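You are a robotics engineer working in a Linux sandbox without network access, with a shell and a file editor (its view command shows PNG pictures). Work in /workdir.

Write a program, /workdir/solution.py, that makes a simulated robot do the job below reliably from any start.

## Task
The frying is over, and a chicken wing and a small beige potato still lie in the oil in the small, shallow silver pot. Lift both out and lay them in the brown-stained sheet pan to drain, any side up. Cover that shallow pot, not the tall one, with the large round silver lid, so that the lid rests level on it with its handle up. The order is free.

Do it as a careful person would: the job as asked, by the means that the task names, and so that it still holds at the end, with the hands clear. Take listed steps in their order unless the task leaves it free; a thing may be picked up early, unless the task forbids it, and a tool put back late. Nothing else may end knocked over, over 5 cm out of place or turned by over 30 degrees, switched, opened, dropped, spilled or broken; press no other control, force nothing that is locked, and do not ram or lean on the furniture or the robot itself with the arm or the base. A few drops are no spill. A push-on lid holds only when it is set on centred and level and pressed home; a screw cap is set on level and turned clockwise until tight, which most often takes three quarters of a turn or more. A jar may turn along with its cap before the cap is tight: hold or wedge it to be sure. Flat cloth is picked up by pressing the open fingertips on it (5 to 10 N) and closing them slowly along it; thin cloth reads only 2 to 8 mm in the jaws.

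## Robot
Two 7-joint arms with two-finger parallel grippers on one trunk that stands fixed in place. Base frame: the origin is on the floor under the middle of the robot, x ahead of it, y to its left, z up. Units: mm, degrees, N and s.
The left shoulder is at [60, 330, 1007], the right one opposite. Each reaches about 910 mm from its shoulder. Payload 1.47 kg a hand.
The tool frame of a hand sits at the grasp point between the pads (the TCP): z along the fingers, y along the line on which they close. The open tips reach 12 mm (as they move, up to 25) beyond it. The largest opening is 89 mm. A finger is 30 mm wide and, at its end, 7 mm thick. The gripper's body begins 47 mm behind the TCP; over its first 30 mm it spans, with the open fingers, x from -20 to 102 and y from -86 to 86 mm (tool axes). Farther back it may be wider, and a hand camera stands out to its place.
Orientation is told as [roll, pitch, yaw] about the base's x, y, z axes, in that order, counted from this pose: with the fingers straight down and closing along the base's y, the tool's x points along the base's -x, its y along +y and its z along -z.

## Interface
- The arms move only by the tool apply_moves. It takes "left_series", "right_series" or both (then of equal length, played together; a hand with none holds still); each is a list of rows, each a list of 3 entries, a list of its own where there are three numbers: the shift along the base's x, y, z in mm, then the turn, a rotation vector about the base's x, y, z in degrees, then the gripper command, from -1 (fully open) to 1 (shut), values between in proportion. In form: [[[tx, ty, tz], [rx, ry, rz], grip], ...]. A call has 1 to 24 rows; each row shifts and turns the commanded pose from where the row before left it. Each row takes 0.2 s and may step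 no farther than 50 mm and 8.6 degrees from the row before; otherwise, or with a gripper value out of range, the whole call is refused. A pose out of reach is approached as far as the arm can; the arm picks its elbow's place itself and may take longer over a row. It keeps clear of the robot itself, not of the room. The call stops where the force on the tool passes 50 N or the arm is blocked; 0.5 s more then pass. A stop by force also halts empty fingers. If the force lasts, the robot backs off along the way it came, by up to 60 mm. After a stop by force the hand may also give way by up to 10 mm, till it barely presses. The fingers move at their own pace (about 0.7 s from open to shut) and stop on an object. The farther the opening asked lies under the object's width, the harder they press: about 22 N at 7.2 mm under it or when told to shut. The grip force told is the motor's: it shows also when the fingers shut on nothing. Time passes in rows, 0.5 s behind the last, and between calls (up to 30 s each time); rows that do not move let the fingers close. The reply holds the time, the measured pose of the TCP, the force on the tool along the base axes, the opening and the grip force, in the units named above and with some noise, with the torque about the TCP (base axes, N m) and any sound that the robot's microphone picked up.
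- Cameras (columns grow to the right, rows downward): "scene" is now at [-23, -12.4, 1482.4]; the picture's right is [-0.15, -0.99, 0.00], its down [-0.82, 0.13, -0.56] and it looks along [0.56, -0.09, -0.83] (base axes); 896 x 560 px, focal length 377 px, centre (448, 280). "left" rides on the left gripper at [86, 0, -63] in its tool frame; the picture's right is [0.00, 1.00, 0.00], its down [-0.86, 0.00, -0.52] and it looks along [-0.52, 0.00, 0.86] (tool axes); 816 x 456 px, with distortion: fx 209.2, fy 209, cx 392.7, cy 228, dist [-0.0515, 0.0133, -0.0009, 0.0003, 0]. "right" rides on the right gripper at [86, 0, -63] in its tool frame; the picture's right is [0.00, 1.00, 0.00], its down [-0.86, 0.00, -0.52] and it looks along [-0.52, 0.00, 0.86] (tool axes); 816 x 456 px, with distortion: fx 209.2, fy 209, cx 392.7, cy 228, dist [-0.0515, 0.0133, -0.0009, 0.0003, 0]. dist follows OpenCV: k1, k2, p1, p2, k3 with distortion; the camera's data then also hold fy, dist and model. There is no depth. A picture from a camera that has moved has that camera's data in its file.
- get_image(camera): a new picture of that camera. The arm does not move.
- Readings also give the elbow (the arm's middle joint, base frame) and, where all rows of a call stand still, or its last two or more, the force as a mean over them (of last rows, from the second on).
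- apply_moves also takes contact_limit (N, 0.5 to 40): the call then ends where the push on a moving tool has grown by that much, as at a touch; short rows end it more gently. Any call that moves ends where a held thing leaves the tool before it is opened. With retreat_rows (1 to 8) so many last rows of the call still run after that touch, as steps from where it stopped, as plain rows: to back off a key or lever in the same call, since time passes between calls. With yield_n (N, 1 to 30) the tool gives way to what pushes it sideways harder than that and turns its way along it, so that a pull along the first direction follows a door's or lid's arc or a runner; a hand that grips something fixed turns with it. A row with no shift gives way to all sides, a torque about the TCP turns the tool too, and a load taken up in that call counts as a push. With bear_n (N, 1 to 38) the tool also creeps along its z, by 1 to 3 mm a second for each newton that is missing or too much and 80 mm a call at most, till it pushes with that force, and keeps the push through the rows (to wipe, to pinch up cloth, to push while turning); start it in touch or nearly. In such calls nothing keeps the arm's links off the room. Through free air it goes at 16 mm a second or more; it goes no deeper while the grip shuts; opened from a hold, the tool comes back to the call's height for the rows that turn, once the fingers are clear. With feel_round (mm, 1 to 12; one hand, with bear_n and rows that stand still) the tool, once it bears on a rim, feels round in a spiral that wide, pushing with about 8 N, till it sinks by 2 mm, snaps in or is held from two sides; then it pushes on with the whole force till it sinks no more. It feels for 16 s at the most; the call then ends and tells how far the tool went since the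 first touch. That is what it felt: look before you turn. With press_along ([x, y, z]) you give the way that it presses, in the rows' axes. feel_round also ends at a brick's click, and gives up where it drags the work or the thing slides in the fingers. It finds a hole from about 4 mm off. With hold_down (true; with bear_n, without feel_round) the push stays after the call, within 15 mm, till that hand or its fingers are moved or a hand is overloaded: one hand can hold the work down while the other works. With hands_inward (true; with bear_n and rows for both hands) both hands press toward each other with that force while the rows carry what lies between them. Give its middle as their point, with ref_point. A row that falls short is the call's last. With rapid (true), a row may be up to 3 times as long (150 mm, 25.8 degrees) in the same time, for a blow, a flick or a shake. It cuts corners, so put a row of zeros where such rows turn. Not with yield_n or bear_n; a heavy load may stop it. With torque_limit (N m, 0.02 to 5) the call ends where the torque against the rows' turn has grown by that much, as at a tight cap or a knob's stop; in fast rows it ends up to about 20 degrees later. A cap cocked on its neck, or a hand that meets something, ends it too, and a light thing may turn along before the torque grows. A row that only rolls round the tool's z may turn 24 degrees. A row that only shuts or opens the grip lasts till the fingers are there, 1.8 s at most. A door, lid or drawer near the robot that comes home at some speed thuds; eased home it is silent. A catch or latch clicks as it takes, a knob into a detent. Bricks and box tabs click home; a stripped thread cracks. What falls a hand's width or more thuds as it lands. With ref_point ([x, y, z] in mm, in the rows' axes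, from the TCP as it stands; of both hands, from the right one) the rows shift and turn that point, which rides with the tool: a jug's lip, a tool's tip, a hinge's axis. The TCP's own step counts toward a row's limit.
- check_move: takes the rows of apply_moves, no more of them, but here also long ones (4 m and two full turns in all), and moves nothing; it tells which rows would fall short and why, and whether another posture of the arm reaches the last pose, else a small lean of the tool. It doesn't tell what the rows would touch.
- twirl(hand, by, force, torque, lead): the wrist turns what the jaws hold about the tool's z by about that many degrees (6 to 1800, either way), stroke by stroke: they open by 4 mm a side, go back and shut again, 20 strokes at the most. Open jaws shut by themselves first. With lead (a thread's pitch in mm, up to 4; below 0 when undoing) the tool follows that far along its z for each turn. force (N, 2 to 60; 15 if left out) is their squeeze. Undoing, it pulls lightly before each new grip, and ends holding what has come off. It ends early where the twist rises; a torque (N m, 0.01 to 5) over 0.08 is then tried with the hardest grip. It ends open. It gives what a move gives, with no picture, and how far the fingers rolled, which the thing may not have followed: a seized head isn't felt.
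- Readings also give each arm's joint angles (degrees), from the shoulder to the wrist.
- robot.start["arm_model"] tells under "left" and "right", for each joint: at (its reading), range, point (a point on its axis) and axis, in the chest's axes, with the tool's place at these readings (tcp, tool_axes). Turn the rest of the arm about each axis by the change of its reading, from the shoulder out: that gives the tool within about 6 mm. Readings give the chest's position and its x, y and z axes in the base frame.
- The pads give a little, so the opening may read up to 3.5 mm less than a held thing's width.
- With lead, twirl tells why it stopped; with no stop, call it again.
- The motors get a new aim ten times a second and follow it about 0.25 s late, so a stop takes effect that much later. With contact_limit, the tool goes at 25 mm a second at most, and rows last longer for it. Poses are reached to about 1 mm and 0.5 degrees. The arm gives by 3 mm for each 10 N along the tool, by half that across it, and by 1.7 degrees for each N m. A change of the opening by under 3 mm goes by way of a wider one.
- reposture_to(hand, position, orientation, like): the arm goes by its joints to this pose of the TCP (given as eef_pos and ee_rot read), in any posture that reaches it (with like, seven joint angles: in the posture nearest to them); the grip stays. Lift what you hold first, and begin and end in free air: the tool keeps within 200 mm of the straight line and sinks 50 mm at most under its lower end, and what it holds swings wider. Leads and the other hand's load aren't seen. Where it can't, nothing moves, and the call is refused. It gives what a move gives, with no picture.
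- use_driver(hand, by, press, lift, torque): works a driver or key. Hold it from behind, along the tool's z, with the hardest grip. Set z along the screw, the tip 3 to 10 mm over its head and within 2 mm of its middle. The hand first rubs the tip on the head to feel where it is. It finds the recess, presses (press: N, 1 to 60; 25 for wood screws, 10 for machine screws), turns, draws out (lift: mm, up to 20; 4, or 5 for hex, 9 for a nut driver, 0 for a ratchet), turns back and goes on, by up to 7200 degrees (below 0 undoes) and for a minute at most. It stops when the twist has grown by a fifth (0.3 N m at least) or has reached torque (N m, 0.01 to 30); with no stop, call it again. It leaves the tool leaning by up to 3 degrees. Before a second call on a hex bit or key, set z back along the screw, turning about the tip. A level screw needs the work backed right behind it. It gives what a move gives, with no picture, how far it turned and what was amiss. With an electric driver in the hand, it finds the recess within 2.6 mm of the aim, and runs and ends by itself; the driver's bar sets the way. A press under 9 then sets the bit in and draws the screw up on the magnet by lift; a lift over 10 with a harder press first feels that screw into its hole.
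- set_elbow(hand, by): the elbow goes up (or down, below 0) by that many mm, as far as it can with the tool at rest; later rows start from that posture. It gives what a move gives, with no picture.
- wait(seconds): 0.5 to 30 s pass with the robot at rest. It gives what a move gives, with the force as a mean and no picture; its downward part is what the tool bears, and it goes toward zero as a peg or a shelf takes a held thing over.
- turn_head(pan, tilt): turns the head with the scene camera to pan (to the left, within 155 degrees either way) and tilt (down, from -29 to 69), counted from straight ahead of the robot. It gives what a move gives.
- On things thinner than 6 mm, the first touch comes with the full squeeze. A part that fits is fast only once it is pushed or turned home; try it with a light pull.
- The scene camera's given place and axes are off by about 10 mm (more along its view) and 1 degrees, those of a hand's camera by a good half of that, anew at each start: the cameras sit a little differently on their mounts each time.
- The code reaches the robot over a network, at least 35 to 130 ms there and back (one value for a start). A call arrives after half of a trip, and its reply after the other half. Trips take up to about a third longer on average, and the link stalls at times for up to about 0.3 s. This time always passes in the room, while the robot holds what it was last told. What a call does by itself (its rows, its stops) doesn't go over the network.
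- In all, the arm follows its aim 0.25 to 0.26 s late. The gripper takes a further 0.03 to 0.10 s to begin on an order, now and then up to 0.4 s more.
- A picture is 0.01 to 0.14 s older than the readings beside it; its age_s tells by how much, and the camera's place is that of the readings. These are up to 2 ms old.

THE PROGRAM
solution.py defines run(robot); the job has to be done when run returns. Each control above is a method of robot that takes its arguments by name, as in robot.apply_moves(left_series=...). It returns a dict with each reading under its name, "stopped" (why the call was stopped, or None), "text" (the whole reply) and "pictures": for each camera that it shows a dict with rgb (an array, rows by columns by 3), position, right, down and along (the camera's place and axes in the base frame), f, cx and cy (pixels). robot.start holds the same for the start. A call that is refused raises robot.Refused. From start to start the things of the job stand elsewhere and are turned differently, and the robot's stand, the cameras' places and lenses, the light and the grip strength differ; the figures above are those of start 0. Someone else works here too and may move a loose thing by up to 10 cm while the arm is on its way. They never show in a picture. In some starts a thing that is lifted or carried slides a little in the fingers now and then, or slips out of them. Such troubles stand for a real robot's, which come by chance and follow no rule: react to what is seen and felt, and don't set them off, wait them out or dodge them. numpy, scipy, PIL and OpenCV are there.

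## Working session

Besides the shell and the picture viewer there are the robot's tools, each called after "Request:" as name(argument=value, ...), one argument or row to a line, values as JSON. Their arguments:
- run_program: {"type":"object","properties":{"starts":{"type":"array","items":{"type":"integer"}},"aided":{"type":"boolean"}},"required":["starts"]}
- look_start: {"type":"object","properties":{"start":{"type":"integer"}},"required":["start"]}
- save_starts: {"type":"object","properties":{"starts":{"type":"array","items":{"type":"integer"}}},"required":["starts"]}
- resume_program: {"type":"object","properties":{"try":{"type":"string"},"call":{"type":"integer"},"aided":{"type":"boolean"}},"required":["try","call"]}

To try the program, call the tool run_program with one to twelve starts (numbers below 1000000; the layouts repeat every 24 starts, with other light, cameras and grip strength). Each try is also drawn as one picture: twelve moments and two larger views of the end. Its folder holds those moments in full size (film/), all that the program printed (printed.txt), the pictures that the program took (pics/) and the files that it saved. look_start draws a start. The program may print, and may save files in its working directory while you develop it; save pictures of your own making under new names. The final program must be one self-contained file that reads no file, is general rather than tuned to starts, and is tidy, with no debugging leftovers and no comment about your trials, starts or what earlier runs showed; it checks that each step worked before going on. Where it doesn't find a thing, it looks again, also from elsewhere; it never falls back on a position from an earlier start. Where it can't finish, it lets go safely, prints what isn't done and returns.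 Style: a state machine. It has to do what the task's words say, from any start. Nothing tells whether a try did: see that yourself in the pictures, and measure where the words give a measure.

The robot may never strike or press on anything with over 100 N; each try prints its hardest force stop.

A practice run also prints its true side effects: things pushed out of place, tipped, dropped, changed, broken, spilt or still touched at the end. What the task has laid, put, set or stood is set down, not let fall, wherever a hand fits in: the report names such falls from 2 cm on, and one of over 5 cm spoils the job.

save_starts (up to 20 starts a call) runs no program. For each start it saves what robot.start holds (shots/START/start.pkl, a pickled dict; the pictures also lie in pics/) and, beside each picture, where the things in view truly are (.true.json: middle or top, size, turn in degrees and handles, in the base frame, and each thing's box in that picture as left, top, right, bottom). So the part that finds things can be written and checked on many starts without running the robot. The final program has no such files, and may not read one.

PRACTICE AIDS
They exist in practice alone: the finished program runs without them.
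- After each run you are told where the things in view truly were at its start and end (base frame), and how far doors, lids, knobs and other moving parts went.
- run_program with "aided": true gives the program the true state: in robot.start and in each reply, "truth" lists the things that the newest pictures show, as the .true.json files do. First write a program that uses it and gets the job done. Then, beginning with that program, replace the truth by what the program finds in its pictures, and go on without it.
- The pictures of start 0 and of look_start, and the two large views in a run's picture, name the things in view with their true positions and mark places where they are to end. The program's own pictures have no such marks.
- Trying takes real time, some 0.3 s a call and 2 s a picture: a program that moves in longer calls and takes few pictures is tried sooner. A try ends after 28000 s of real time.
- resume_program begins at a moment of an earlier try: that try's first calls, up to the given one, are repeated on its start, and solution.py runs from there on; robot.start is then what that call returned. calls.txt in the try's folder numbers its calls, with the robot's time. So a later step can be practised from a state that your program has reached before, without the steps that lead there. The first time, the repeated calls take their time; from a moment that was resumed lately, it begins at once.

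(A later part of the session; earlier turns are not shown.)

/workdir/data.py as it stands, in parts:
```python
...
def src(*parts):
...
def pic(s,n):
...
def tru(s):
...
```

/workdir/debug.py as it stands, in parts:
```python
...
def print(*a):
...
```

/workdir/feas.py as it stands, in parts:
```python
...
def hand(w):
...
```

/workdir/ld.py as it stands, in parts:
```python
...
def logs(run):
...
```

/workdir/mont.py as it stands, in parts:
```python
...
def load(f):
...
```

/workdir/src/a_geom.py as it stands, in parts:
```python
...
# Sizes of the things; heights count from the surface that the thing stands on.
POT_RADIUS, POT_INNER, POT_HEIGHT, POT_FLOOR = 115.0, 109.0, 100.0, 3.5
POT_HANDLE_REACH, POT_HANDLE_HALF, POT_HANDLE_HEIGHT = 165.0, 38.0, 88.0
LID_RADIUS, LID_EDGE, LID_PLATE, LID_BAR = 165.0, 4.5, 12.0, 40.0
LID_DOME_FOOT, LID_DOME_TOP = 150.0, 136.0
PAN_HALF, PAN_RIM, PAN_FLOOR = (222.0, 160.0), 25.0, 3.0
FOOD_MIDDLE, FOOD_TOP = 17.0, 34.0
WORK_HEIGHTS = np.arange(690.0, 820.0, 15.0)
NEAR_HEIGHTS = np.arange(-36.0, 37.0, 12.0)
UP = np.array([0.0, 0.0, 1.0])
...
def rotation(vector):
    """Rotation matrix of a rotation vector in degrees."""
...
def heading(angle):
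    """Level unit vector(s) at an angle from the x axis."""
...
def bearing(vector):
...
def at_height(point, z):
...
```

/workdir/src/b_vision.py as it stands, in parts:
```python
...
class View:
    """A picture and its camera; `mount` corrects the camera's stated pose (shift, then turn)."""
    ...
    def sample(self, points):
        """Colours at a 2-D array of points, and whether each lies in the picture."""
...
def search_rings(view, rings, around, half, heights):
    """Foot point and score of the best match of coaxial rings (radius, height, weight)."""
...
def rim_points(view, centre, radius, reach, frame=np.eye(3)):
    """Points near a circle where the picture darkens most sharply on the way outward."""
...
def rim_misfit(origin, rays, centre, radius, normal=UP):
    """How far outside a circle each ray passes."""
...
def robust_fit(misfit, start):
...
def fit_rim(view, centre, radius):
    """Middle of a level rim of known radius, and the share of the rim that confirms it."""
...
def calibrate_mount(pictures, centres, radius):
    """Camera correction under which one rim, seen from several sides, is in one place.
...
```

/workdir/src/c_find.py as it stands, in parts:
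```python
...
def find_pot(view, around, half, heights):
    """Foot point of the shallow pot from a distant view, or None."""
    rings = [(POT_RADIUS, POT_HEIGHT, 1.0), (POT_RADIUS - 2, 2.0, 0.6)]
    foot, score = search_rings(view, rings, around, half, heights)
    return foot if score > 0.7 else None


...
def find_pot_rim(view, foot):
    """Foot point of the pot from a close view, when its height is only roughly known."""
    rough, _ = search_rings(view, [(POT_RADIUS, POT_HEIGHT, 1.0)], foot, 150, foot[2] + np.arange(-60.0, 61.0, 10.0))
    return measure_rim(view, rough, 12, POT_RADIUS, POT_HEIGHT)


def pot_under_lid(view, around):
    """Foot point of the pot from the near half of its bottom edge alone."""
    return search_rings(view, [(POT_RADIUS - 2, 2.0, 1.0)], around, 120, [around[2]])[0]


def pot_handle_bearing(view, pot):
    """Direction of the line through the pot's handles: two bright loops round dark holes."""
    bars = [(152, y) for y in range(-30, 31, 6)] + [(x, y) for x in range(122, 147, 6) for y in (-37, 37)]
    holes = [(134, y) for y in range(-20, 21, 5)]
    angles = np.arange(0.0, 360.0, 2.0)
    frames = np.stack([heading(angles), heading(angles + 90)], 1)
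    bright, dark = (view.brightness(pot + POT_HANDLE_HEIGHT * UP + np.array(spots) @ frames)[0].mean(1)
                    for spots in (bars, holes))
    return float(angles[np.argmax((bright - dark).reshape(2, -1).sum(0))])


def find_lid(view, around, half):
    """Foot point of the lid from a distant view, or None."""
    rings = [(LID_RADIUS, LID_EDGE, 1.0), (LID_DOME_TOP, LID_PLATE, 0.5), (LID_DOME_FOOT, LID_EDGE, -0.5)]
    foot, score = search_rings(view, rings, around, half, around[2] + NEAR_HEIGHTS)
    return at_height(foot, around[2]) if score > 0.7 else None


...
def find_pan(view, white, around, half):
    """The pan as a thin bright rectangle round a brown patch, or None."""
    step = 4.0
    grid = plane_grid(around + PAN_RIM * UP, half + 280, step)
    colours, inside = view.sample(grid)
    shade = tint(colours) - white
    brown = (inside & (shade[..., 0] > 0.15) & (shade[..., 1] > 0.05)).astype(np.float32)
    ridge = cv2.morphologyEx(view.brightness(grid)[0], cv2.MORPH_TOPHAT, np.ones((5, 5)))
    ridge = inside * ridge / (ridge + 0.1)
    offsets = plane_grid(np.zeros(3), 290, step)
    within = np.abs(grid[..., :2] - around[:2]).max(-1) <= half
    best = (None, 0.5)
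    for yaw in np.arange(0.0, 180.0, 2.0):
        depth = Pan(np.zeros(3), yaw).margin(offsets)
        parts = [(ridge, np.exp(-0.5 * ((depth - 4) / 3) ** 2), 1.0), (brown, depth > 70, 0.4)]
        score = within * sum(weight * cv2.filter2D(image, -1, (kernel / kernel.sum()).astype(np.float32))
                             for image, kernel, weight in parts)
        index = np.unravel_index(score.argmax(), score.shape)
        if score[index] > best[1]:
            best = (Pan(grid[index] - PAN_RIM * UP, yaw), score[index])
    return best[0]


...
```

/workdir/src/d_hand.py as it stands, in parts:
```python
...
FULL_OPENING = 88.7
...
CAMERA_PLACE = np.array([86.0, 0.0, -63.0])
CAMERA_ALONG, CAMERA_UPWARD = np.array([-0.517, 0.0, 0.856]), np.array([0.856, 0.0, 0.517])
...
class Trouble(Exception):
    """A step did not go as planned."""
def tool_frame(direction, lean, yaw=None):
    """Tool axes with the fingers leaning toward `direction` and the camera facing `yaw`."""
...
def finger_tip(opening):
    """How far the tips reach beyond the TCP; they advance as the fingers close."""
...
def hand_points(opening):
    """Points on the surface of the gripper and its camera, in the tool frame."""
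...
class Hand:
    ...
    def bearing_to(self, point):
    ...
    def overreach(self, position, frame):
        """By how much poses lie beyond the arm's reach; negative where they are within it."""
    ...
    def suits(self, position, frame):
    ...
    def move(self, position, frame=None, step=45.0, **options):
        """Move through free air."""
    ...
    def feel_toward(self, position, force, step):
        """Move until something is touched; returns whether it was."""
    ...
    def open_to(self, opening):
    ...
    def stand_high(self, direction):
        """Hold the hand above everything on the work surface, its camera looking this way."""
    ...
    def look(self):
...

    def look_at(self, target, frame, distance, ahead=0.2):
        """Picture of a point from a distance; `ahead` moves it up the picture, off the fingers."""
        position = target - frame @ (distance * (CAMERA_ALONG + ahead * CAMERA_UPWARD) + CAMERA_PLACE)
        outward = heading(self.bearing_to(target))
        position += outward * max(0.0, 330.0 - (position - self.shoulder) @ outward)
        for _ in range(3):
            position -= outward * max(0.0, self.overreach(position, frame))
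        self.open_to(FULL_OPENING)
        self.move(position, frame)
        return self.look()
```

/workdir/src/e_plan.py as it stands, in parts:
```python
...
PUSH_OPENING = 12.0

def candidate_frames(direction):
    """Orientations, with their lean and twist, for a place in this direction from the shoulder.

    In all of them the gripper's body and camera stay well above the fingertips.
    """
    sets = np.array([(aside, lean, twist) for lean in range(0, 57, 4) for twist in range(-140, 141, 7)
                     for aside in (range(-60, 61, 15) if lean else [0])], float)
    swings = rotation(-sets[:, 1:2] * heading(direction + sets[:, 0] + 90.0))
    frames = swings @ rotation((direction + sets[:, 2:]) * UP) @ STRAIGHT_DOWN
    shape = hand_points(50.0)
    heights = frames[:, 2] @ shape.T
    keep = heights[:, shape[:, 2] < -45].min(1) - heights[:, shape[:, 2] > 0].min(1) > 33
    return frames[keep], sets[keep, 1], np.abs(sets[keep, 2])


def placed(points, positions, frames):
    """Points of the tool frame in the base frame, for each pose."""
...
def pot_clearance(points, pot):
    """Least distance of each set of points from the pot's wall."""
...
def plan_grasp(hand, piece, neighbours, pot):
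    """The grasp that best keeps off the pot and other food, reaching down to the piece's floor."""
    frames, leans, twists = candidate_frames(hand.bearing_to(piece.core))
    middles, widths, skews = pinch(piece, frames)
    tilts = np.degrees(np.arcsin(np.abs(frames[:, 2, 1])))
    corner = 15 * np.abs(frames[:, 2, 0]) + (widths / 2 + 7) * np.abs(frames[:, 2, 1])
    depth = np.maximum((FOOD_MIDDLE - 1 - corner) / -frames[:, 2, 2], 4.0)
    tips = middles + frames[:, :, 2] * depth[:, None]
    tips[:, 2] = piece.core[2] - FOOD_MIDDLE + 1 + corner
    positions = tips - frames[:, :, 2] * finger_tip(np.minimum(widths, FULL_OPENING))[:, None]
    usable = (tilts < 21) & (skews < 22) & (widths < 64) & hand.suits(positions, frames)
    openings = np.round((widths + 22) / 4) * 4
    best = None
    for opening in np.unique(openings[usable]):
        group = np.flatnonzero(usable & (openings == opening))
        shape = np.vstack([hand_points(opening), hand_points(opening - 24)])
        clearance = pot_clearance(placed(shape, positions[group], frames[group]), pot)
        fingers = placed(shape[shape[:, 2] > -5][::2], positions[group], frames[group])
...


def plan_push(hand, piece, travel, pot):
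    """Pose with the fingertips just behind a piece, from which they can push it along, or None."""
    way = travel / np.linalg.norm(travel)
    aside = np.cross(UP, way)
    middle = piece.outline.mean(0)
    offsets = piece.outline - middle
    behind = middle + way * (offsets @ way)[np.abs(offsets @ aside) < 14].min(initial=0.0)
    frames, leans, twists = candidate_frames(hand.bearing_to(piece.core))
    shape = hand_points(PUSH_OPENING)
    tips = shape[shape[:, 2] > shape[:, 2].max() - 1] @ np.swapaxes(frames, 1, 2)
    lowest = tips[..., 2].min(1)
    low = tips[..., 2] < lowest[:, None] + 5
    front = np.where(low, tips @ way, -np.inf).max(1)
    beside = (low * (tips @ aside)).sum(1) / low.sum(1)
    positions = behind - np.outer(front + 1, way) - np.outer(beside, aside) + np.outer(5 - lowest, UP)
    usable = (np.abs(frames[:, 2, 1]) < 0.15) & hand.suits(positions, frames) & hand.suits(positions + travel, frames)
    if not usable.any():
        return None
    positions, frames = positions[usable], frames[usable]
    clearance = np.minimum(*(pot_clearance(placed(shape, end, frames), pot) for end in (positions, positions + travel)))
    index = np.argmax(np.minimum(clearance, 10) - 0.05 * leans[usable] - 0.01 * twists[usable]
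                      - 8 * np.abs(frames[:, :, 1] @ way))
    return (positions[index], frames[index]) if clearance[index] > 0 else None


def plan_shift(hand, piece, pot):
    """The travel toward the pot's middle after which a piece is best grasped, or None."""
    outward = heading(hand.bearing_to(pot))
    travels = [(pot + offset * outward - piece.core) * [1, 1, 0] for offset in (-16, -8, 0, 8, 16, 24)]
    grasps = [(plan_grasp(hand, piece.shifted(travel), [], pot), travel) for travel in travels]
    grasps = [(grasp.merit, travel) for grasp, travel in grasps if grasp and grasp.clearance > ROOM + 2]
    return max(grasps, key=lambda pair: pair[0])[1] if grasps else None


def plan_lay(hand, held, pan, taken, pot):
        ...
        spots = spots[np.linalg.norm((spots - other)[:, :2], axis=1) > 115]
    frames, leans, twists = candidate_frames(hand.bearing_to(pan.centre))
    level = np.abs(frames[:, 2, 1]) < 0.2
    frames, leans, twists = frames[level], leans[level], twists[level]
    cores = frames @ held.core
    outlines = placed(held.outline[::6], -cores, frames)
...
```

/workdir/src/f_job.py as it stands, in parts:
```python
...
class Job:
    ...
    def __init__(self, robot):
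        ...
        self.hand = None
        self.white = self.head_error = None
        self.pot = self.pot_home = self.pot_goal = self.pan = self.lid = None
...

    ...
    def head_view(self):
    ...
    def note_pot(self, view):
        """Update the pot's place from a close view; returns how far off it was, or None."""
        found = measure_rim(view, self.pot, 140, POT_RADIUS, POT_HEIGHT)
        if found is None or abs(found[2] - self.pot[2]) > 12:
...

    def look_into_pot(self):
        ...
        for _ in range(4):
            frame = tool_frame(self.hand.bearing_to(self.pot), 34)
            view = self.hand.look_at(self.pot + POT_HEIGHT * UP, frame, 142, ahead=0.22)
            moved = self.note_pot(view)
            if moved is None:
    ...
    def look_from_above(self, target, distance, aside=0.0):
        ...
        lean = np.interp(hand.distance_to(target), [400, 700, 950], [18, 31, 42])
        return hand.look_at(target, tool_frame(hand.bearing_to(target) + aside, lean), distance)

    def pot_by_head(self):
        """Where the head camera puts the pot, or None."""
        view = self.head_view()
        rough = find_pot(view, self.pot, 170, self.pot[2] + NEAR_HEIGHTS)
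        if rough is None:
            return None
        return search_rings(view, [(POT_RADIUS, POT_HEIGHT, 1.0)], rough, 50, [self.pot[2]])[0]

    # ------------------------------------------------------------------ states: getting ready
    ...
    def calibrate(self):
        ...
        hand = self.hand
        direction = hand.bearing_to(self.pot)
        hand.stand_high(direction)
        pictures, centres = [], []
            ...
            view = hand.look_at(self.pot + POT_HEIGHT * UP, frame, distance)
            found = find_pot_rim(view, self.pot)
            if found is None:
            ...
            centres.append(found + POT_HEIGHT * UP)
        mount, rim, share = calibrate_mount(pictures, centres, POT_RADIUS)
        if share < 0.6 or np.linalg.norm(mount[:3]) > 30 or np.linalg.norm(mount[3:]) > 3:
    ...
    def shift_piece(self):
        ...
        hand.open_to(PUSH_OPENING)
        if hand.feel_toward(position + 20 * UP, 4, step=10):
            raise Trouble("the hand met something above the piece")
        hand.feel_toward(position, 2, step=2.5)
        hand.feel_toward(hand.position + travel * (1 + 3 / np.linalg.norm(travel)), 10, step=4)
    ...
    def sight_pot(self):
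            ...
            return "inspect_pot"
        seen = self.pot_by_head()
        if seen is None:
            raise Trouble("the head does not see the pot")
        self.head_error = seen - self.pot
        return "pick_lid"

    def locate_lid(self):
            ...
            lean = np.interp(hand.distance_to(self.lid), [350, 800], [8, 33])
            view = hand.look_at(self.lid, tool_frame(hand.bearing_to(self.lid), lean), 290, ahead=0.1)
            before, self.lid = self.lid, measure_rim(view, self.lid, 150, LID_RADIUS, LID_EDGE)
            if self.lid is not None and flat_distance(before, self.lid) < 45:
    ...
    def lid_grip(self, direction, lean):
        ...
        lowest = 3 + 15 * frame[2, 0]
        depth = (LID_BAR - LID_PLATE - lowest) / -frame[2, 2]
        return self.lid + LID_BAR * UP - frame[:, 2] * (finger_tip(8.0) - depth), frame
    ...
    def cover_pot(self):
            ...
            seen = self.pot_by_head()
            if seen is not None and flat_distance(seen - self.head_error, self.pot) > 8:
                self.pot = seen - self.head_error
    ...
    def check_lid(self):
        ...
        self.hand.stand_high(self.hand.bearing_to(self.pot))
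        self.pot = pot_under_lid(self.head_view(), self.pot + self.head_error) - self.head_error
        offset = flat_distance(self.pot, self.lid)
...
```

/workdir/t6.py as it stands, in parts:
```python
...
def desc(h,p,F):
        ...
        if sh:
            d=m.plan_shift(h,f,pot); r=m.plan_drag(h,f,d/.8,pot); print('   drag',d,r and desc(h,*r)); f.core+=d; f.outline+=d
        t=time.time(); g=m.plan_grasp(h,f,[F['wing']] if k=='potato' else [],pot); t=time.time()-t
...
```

```bash
cd /workdir; cat > t9.py <<'E'
from data import *
from ld import logs
import sys
m=src('a','b','c'); M=pickle.load(open('mounts.pkl','rb'))
for s in (0,4,14):
    L=[e for e in logs(f'013_start{s}') if e['fn'][0]=='calibrate']; T=tru(s); print(s,M[s])
    cs=[m.find_pot_rim(m.View(e['pic']),m.at_height(T['pot']['p'],752))+[0,0,100] for e in L]
    for e,c in zip(L,cs):
        v=m.View(e['pic']); print('  ',c-T['pot']['p']-[0,0,50],round(m.fit_rim(v,c,115)[1],2),v.axes[:,2].round(2)*100,v.position-c)
    ps=[e['pic'] for e in L]
    mo,c,k=m.calibrate_mount(ps,cs,115); print('  ',mo,c-T['pot']['p']-[0,0,50],k)
    v=[m.View(p,M[s]) for p in ps]; print('  old mount',*[m.fit_rim(x,c,115)[0]-T['pot']['p']-[0,0,50] for x in v])
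E
python t9.py; python ld.py 013_start14 9 11 13 15 18 43 45 59 154
```

```text
0 [ 1.9 -4.8  2.4 -0.7  0.5  0.1]
   [-1.4  5.5  2.7] 0.98 [   1.    0. -100.] [-59.5  17.  266.5]
   [2.6 4.6 1.5] 0.82 [  9. -40. -91.] [-33.5 129.4 191.9]
   [-1.3  4.9  0. ] 0.99 [   1.   -0. -100.] [-36.   11.2 191.2]
   [-6.1  0.9  0.6] 1.0 [ 28.  30. -91.] [-89.1 -94.6 188.2]
   [ 1.  -6.4  1.9 -0.9  0.7  0.1] [-0.7  0.2 -1.5] 0.9797979797979798
  old mount [-1.3  0.7 -0.6] [-0.8  0.8 -1.1] [-0.5  0.5 -2.9] [-1.   0.1 -1.7]
4 [-2.4 -1.3 -4.2  0.1  0.5  0.3]
   [-3.   0.2 -2.4] 1.0 [   1.    0. -100.] [-52.  -15.2 274.7]
   [-0.4  0.5 -4.1] 0.82 [ 24. -33. -91.] [-80.4 108.2 194.4]
   [-1.8 -0.3 -5. ] 0.96 [   1.   -0. -100.] [-37.5  -2.9 190.3]
   [-0.7  0.  -4.2] 0.95 [ 14.  38. -91.] [ -50.3 -126.7  192.9]
   [-2.4 -1.9 -4.2  0.   0.5  0. ] [-0.4  0.2  0.3] 0.956140350877193
  old mount [-0.9 -0.3  1.8] [-0.6  0.4  0.6] [-0.  -0.1 -0.7] [-0.4 -0.1  0.6]
14 [-2.3 -5.8 15.6 -0.7  0.3  0.2]
   [-2.7 -1.  16.1] 0.99 [   2.    0. -100.] [-54.    3.1 225. ]
   [-6.9  7.2 14.6] 0.98 [ 21. -34. -92.] [-110.8  104.7  192.4]
   [-2.6 -1.  14.8] 1.0 [   2.   -0. -100.] [-44.5   5.2 188.2]
   [-5.1 -9.7 14. ] 0.98 [ 17.  37. -92.] [-105.8 -117.3  192.5]
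   [-0.4 -4.4 20.2 -0.7  0.  -0.6] [-1.3 -0.3 -5.4] 0.9914529914529915
  old mount [-0.  -0.3 -0.3] [-1.4 -0.4 -0.1] [ 0.3 -0.2 -1.3] [-1.7 -1.6 -0.3]
```

View /workdir/v.png

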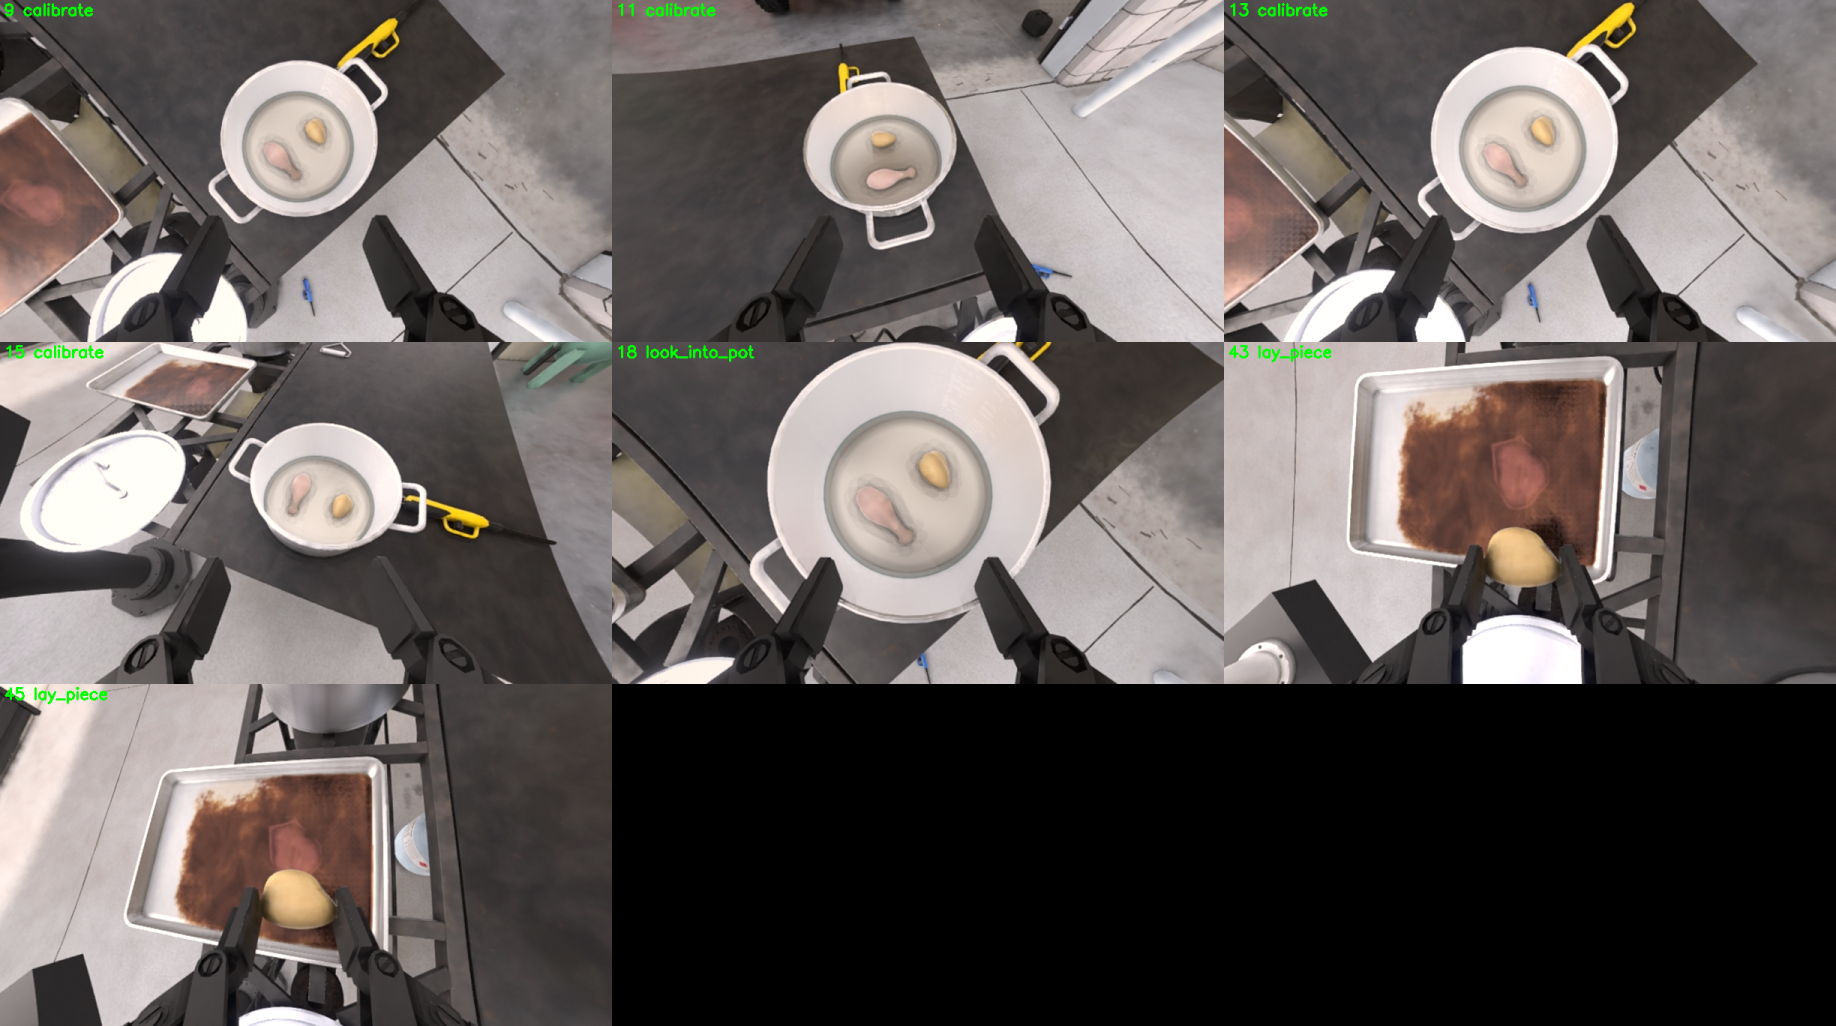

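```bash
cd /workdir; cat > t10.py <<'E'
from data import *
from scipy.optimize import least_squares
import types
m=src('a','b','c','d'); M=pickle.load(open('mounts.pkl','rb'))
X=[]
for s in range(0,24,2):
    T=tru(s); c=T['pot']['p']+[0,0,50]; S=[]
    for i in range(6):
        p=pic(s,f'p{i}'); v=m.View(p,M[s]); cc,_=m.fit_rim(v,c,115); pts=m.rim_points(v,cc,115,4); pts=pts[np.abs(m.rim_misfit(v.position,pts-v.position,cc,115))<2]; S.append((p,(pts-v.position)@v.axes))
    def f(x):
        vs=[(m.View(p,x[4:]),l) for p,l in S]; return np.concatenate([m.rim_misfit(v.position,l@v.axes.T,x[:3],x[3]) for v,l in vs]+[x[4:]*[.25,.25,.15,2,2,2]])
    x=least_squares(f,np.r_[c,115,M[s]],loss='soft_l1',f_scale=.8).x; X.append(np.r_[x[:3]-c,x[3]])
print(np.mean(X,0).round(2).tolist(),np.std(X,0).round(2).tolist())
# design
def cov(views):
    J=[]
    for aside,lean,tw,d in views:
        F=m.tool_frame(aside,lean,tw); cam=-F@(d*(m.CAMERA_ALONG+.2*m.CAMERA_UPWARD)); ax=np.array([F[:,1],-F@m.CAMERA_UPWARD,F@m.CAMERA_ALONG]).T
        loc=(115*m.heading(np.arange(0,360,12.))-cam)@ax
        def f(x): return m.rim_misfit(cam+ax@x[3:6],loc@(ax@m.rotation(x[6:])).T,x[:3],115)
        J.append(np.array([(f(e*1e-3)-f(e*0))/1e-3 for e in np.eye(9)]).T)
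    J=np.vstack(J); C=np.linalg.inv(J.T@J+np.diag([0,0,0,.06,.06,.02,4,4,4])); return np.sqrt(np.diag(C)).round(2).tolist()
print('old',cov([(0,33,0,200),(0,58,0,230),(-10,35,45,230),(10,35,-45,230)]))
print('now',cov([(0,32,0,260),(-62,55,-62,230),(0,32,0,190),(62,55,62,230)]))
print('a',cov([(-62,55,-62,230),(0,33,-60,230),(0,32,0,190),(0,33,60,230),(62,55,62,230)]))
print('b',cov([(-50,50,0,230),(0,33,-60,230),(0,32,0,190),(0,33,60,230),(50,50,0,230)]))
print('c',cov([(-50,50,0,230),(-40,38,-60,230),(0,32,0,190),(40,38,60,230),(50,50,0,230)]))
print('d',cov([(-55,52,0,230),(0,32,0,190),(55,52,0,230),(0,33,60,230)]))
print('e',cov([(-55,52,-10,230),(0,32,0,190),(55,52,10,230),(62,55,62,230)]))
print('f',cov([(-62,55,-62,230),(0,33,-60,230),(0,33,60,230),(62,55,62,230)]))
E
python t10.py
```

```text
[-0.41, 0.21, -1.25, 119.17] [0.44, 0.66, 0.76, 0.52]
old [0.41, 0.36, 0.42, 1.19, 1.09, 0.52, 0.2, 0.19, 0.32]
now [0.2, 0.2, 0.71, 1.11, 0.92, 0.76, 0.18, 0.21, 0.34]
a [0.16, 0.16, 0.27, 0.93, 0.83, 0.38, 0.17, 0.17, 0.22]
b [0.22, 0.22, 0.21, 0.81, 0.92, 0.34, 0.18, 0.14, 0.18]
c [0.2, 0.19, 0.24, 0.85, 0.95, 0.37, 0.19, 0.15, 0.18]
d [0.29, 0.28, 0.19, 0.86, 0.96, 0.35, 0.19, 0.15, 0.16]
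e [0.29, 0.27, 0.32, 0.9, 0.9, 0.43, 0.17, 0.16, 0.18]
f [0.17, 0.16, 0.28, 0.99, 0.9, 0.44, 0.18, 0.18, 0.22]
```

```bash
cd /workdir; cat > t11.py <<'E'
from data import *
m=src('a','b','c','d'); M0=pickle.load(open('mounts.pkl','rb')); M={}; E=[]; LL=[]
print(np.mean(list(M0.values()),0))
for s in range(24):
    T=tru(s); c=T['pot']['p']+[0,0,50]; ps=[pic(s,f'p{i}') for i in range(6)]
    cs=[m.fit_rim(m.View(p),m.search_rings(m.View(p),[(119,100,1)],T['pot']['p'],40,752+np.arange(-30,31,6))[0]+[0,0,100],119)[0] for p in ps]
    M[s],cc,k=m.calibrate_mount(ps,cs,119); E.append(cc-c)
    l=m.at_height(T['lid']['p'],750); vs=[m.View(pic(s,n),M[s]) for n in('l0','l1')]; l0=m.fit_rim(vs[0],l,165)[0]
    rays=[m.rim_points(v,l0,165,5)-v.position for v in vs]
    x=m.robust_fit(lambda x:np.concatenate([m.rim_misfit(v.position,r,x[:3],x[3]) for v,r in zip(vs,rays)]),np.r_[l0,165]); LL.append(np.r_[l0-l,x[:3]-l,x[3]])
print(np.mean(list(M.values()),0),np.std(list(M.values()),0),np.mean(E,0),np.std(E,0)); print(np.median(LL,0),np.std(LL,0))
pickle.dump(M,open('mounts119.pkl','wb'))
E
python t11.py
```

```text
[-0.6 -2.5  3.9 -0.4  0.3  0.1]
[-0.7 -0.8 -3.3 -0.4  0.3  0.2] [2.9 2.5 7.3 0.3 0.3 0.3] [-0.5  0.2 -1.3] [0.6 0.6 0.6]
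[ -0.3   0.1  13.7  -0.3  -0.1  13.9 164.9] [0.6 0.7 0.8 0.7 0.7 1.  0.7]
```

```bash
cd /workdir; cp mounts119.pkl mounts.pkl; cat > t12.py <<'E'
from data import *
m=src('a','b','c','d'); M=pickle.load(open('mounts.pkl','rb')); A=[];B=[];C=[];D=[];F=[];G=[]
for s in range(24):
    T=tru(s); v=m.View(pic(s,'l0'),M[s]); c=m.at_height(T['lid']['p'],764)
    r=np.arange(130,172,2.); A.append(np.median(v.sample(c+m.heading(np.arange(0,360,3.))[:,None]*r[:,None])[0].mean(-1),0))
    v=m.View(pic(s,'n0'),M[s]); c=m.at_height(T['pan']['p'],776); u=m.heading(T['pan']['yaw']-1.); w=m.heading(T['pan']['yaw']+89.)
    d=np.arange(-20,11,2.); t=np.arange(-100,100,5.)
    B.append(np.mean([np.median(v.sample(c+sg*u*(163+d)[None,:,None]+w*t[:,None,None])[0].mean(-1),0) for sg in(1,-1)],0))
    C.append(np.mean([np.median(v.sample(c+sg*w*(226+d)[None,:,None]+u*t[:,None,None])[0].mean(-1),0) for sg in(1,-1)],0))
    v=m.View(pic(s,'p0'),M[s]); c=m.at_height(T['pot']['p'],840); u=m.heading(T['pot']['yaw']); w=m.heading(T['pot']['yaw']+90)
    D.append(np.median(v.sample(c+u*(165+d)[None,:,None]+w*t[:,None,None]/5)[0].mean(-1),0))
    F.append(np.median(v.sample(c+w*-(45+d)[None,:,None]+u*(135+t[:,None,None]/20))[0].mean(-1),0))
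    v=m.View(pic(s,'o0'),M[s]); c=m.at_height(T['pot']['p'],753); a=m.bearing(v.position-c)
    G.append(np.median(v.sample(c+m.heading(a+np.arange(-20,20.))[:,None]*(115+d)[:,None])[0].mean(-1),0))
print(r,np.mean(A,0).round(),sep='\n'); print(d)
for X in (B,C,D,F,G): print(np.mean(X,0).round())
E
python t12.py
```

```text
[130. 132. 134. 136. 138. 140. 142. 144. 146. 148. 150. 152. 154. 156. 158. 160. 162. 164. 166. 168. 170.]
[243. 240. 234. 224. 215. 200. 178. 162. 155. 159. 174. 227. 247. 248. 248. 248. 246. 216. 135. 100.  99.]
[-20. -18. -16. -14. -12. -10.  -8.  -6.  -4.  -2.   0.   2.   4.   6.   8.  10.]
[141. 143. 142. 145. 150. 151. 150. 151. 165. 198. 199. 140.  81.  59.  51.  51.]
[170. 177. 176. 172. 163. 153. 143. 140. 160. 206. 222. 184. 129. 112. 112. 114.]
[ 49.  50.  81. 203. 248. 250. 244. 234. 208. 105.  51.  48.  48.  48.  48.  48.]
[ 47.  46.  46.  45.  46. 113. 198. 221. 224. 204. 111.  50.  47.  48.  49.  50.]
[149. 138. 132. 129. 128. 127. 126. 123. 108.  75.  48.  40.  44.  47.  49.  51.]
```

```bash
cd /workdir; cat > ed.py <<'E'
class F:
    def __init__(s,k):
        import glob; s.f=k if k.endswith('.py') else glob.glob(f'src/{k}_*.py')[0]; s.s=open(s.f).read()
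    def __enter__(s): return s
    def __exit__(s,*e):
        if e[0] is None: open(s.f,'w').write(s.s)
    def rep(s,a,b):
        assert a in s.s,a; s.s=s.s.replace(a,b)
    def sub(s,a,b,new):
        i=s.s.index(a); j=s.s.index(b,i); s.s=s.s[:i]+new+s.s[j:]
E
python - <<'E'
from ed import F
with F('a') as f:
    f.sub("POT_RADIUS, POT_INNER","FOOD_MIDDLE,",'''POT_RADIUS, POT_INNER, POT_LIP, POT_BASE = 115.0, 109.0, 119.0, 113.0
POT_HEIGHT, POT_FLOOR, POT_HANDLE_HEIGHT = 100.0, 3.5, 88.0
LID_RADIUS, LID_GROOVE, LID_PLATE, LID_BAR = 165.0, (140.0, 151.0), 12.0, 40.0
PAN_HALF, PAN_RIM, PAN_FLOOR = (227.0, 164.0), 24.0, 3.0
''')
with F('c') as f:
    f.rep("[(POT_RADIUS, POT_HEIGHT, 1.0), (POT_RADIUS - 2, 2.0, 0.6)]","[(POT_LIP, POT_HEIGHT, 1.0), (POT_BASE, 2.0, 0.6)]")
    f.rep("(POT_RADIUS, POT_HEIGHT, 1.0)","(POT_LIP, POT_HEIGHT, 1.0)"); f.rep("12, POT_RADIUS, POT_HEIGHT","12, POT_LIP, POT_HEIGHT"); f.rep("(POT_RADIUS - 2, 2.0, 1.0)","(POT_BASE, 2.0, 1.0)")
    f.rep("[(152, y) for y in range(-30, 31, 6)] + [(x, y) for x in range(122, 147, 6) for y in (-37, 37)]","[(156, y) for y in range(-30, 31, 6)] + [(x, y) for x in range(126, 151, 6) for y in (-40, 40)]")
    f.rep("(134, y)","(137, y)")
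    f.rep("[(LID_RADIUS, LID_EDGE, 1.0), (LID_DOME_TOP, LID_PLATE, 0.5), (LID_DOME_FOOT, LID_EDGE, -0.5)]","[(LID_RADIUS, LID_PLATE, 1.0), (LID_GROOVE[0], LID_PLATE, 0.5), (LID_GROOVE[1], LID_PLATE, -0.5)]")
    f.rep("((depth - 4) / 3)","((depth - 2.5) / 2.5)")
with F('d') as f:
    f.sub("    def look_at","\n\n\n",'''    def look_at(self, target, distance, lean, aside=0.0, twist=0.0, ahead=0.2):
        """Picture of a point from a distance; `ahead` moves it up the picture, off the fingers."""
        radial = self.bearing_to(target)
        outward = heading(radial)
        sight = tool_frame(radial + aside, lean, radial + twist) @ (CAMERA_ALONG + ahead * CAMERA_UPWARD)
        camera = target - distance * sight
        camera += outward * max(0.0, 400.0 - (camera - self.shoulder) @ outward)
        for change in sorted(range(-15, 11), key=abs):
            frame = tool_frame(radial + aside, lean + change, radial + twist)
            position = camera - frame @ CAMERA_PLACE
            if self.suits(position, frame):
                break
        else:
            frame = tool_frame(radial + aside, lean, radial + twist)
            position = camera - frame @ CAMERA_PLACE
            for _ in range(3):
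                position -= outward * max(0.0, self.overreach(position, frame))
        self.open_to(FULL_OPENING)
        self.move(position, frame)
        return self.look()''')
with F('e') as f:
    f.sub("def plan_push","def plan_shift",'''def plan_push(hand, piece, travel, pot):
    """Pose with the fingertips on the back slope of a piece, to push it along from, or None."""
    way = travel / np.linalg.norm(travel)
    aside = np.cross(UP, way)
    middle = piece.core + aside * ((piece.outline.mean(0) - piece.core) @ aside) / 2
    frames, leans, twists = candidate_frames(hand.bearing_to(piece.core))
    level = np.abs(frames[:, 2, 1]) < 0.1
    frames, leans, twists = frames[level], leans[level], twists[level]
    face = np.array([(x, y, 0) for x in np.arange(-15.0, 16.0, 1.5) for y in (-12, -6, 6, 12)])
    faces = face @ np.swapaxes(frames, 1, 2)
    shape, radius = hand_points(PUSH_OPENING), FOOD_TOP - FOOD_MIDDLE
    best = (None, -np.inf)
    for back in range(4, 37, 4):
        spots = faces[..., :2] - back * way[:2]
        lifts = np.sqrt(np.maximum(radius ** 2 - np.sum(spots ** 2, -1), 9.0)) - faces[..., 2]
        contacts = spots[np.arange(len(frames)), lifts.argmax(1)]
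        slopes = np.minimum(-contacts @ way[:2] / radius, 0.8)
        positions = middle - back * way + np.outer(lifts.max(1), UP) - finger_tip(PUSH_OPENING) * frames[:, :, 2]
        usable = np.flatnonzero((slopes > 0.25) & (np.abs(contacts @ aside[:2]) < 9)
                                & hand.suits(positions, frames) & hand.suits(positions + travel, frames))
        clearances = np.minimum(*(pot_clearance(placed(shape, end, frames[usable]), pot)
                                  for end in (positions[usable], positions[usable] + travel)))
        for index, clearance in zip(usable, clearances):
            merit = (min(clearance, 9) + 6 * slopes[index] - 0.05 * back - 0.01 * twists[index]
                     - 5 * abs(frames[index, :, 1] @ way))
            if clearance > 1 and merit > best[1]:
                best = ((positions[index], frames[index]), merit); plan_push.info = (back, slopes[index].round(2), round(clearance))
    return best[0]


''')
    f.rep("    frames, leans, twists = candidate_frames(hand.bearing_to(piece.core))\n    level = np.abs(frames[:, 2, 1]) < 0.1\n    frames, leans, twists = frames[level], leans[level], twists[level]\n","    frames, _, twists = candidate_frames(hand.bearing_to(piece.core), 6.0)\n")
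    f.rep("    frames, leans, twists = candidate_frames(hand.bearing_to(pan.centre))\n    level = np.abs(frames[:, 2, 1]) < 0.2\n    frames, leans, twists = frames[level], leans[level], twists[level]\n","    frames, leans, twists = candidate_frames(hand.bearing_to(pan.centre), 12.0)\n")
    f.rep("candidate_frames(hand.bearing_to(piece.core))","candidate_frames(hand.bearing_to(piece.core), 21.0)"); f.rep("(tilts < 21) & ","")
    f.rep("def candidate_frames(direction):","def candidate_frames(direction, tilt):")
    f.rep("In all of them the gripper's body and camera stay well above the fingertips.","The fingers close within `tilt` of level, and the body and camera stay well above their tips.")
    f.rep("min(1) > 33\n","min(1) > 33\n    keep &= np.abs(frames[:, 2, 1]) < np.sin(np.radians(tilt))\n")
with F('f') as f:
    f.rep("POT_RADIUS, POT_HEIGHT","POT_LIP, POT_HEIGHT"); f.rep("centres, POT_RADIUS","centres, POT_LIP"); f.rep("LID_EDGE","LID_PLATE")
    f.rep('''            frame = tool_frame(self.hand.bearing_to(self.pot), 34)
            view = self.hand.look_at(self.pot + POT_HEIGHT * UP, frame, 142, ahead=0.22)
''','''            view = self.hand.look_at(self.pot + POT_HEIGHT * UP, 142, 34)
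''')
    f.rep("hand.look_at(target, tool_frame(hand.bearing_to(target) + aside, lean), distance)","hand.look_at(target, distance, lean, aside, aside)")
    f.sub("        direction = hand.bearing_to(self.pot)\n        hand.stand_high(direction)","            found = find_pot_rim",'''        hand.stand_high(hand.bearing_to(self.pot))
        pictures, centres = [], []
        for sight in ((230, 33, 0, 60), (230, 46, -45, 0), (230, 46, 45, 0), (190, 32, 0, 0)):
            view = hand.look_at(self.pot + POT_HEIGHT * UP, *sight)
''')
    f.rep("hand.look_at(self.lid, tool_frame(hand.bearing_to(self.lid), lean), 290, ahead=0.1)","hand.look_at(self.lid, 290, lean, ahead=0.1)")
    f.rep("hand.feel_toward(position + 20 * UP, 4, step=10)","hand.feel_toward(position + 12 * UP, 4, step=10)")
    f.rep("hand.feel_toward(position, 2, step=2.5)","hand.feel_toward(position - 5 * UP, 1.5, step=2)")
    f.sub("    def pot_by_head","    # ---",'''    def pot_by_head(self, view):
        """Where the head camera puts the pot, or None."""
        rough = find_pot(view, self.pot, 170, self.pot[2] + NEAR_HEIGHTS)
        if rough is None:
            return None
        return search_rings(view, [(POT_LIP, POT_HEIGHT, 1.0)], rough, 50, [self.pot[2]])[0]

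''')
    f.rep('''        seen = self.pot_by_head()
        if seen is None:
            raise Trouble("the head does not see the pot")
        self.head_error = seen - self.pot
''','''        view = self.head_view()
        seen = self.pot_by_head(view)
        if seen is None:
            raise Trouble("the head does not see the pot")
        self.rim_error, self.base_error = seen - self.pot, pot_under_lid(view, seen, 30) - self.pot
''')
    f.rep("seen = self.pot_by_head()","seen = self.pot_by_head(self.head_view())")
    f.rep("pot_under_lid(self.head_view(), self.pot + self.head_error) - self.head_error","pot_under_lid(self.head_view(), self.pot + self.base_error, 130) - self.base_error")
    f.rep("seen - self.head_error","seen - self.rim_error"); f.rep("self.head_error = None","self.rim_error = self.base_error = None")
with F('c') as f:
    f.rep("def pot_under_lid(view, around):","def pot_under_lid(view, around, half):"); f.rep("around, 120, [around[2]]","around, half, [around[2]]")
with F('t6.py') as f:
    f.rep("d=m.plan_shift(h,f,pot); r=m.plan_drag(h,f,d/.8,pot); print('   drag',d,r and desc(h,*r));","d=m.plan_shift(h,f,pot); d=d if d is not None else (pot-f.core)*[1,1,0]; t=time.time(); r=m.plan_push(h,f,d,pot); print('   drag',d,r and desc(h,*r),m.plan_push.info,round(time.time()-t,1));")
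E
python t6.py | cut -c1-150
```

```text
1108
0 potato [804. 784.  28. -16. -28.] w 48 72.0 cl 22.6 10.3 0.1 lay [716. 785.  24.   5.  11.] [118. -70.] 17 1.6
0 wing [742. 784.   8.   9.  56.] w 37 60.0 cl -2.7 -8.2 0.1 lay [712. 784.  12.  -3.   1.] [  8. -26.] 17 1.1
   drag [ 36.1 -46.2  -0. ] [728. 812.  17. -10. -35.] (4, np.float64(0.29), 7) 0.1
0 wing [784. 789.  19.   5.  63.] w 37 60.0 cl 22.0 8.3 0.0 lay [711. 789.  12. -11.   1.] [  8. -26.] 17 1.0
1 potato [815. 784.  28. -16. -28.] w 48 68.0 cl 17.8 9.3 0.1 lay [792. 784.  31.   6.  10.] [126. -62.] 17 1.2
1 wing [761. 785.  14.  14.  49.] w 37 60.0 cl -2.2 -7.7 0.0 lay [792. 784.  20.   0.   1.] [  8. -26.] 17 1.1
   drag [ 28.1 -42.3  -0. ] [748. 812.  17. -10. -42.] (4, np.float64(0.25), 7) 0.1
1 wing [790. 789.  20.   0.  56.] w 37 60.0 cl 18.2 8.0 0.0 lay [776. 789.  15.   5.  64.] [  8. -43.] 17 1.2
2 potato [786. 784.  21. -12. -35.] w 50 72.0 cl 22.0 10.5 0.1 lay [677. 784.  14.   7.  12.] [118. -70.] 17 1.2
2 wing [719. 782.   2.   3.  63.] w 37 60.0 cl -2.5 -7.2 0.1 lay [668. 781.   4.   0.   1.] [  8. -26.] 17 1.1
   drag [ 28.5 -43.7  -0. ] [707. 812.   8.  -8. -35.] (4, np.float64(0.27), 14) 0.2
2 wing [756. 786.  11.  11.  63.] w 37 60.0 cl 20.6 10.9 0.0 lay [771. 785.  16.  -3.   6.] [103.  49.] 17 1.4
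4 potato [835. 784.  35.  -9. -14.] w 49 72.0 cl 19.6 10.5 0.0 lay [602. 785.  17.  10.  14.] [131. -62.] 17 1.2
4 wing [755. 786.  10.   6.  77.] w 37 60.0 cl -2.2 -11.3 0.0 lay [675. 786.   9.  -8.   5.] [121.  58.] 17 1.3
   drag [ 43.5 -15.   -0. ] [742. 811.  17. -10. -28.] (4, np.float64(0.32), 4) 0.1
4 wing [791. 791.  21.  12.  84.] w 37 60.0 cl 6.5 -5.0 0.0 lay [673. 791.  12. -10.   4.] [121.  58.] 17 1.5
14 potato [806. 785.  28. -28. -49.] w 49 72.0 cl 13.4 4.2 0.1 lay [851. 784.  44.   6.   8.] [-120.   66.] 17 1.4
14 wing [765. 785.  14.  14.  42.] w 37 60.0 cl -2.0 -7.6 0.0 lay [855. 796.  44.  -0. -15.] [ 7. 60.] 31 1.1
   drag [ 43.9 -39.8  -0. ] [751. 812.  21. -12. -42.] (4, np.float64(0.35), 5) 0.1
14 wing [802. 789.  23.   6.  42.] w 37 60.0 cl 20.6 8.4 0.0 lay [844. 794.  39.  10.  28.] [-1. 68.] 25 1.2
```

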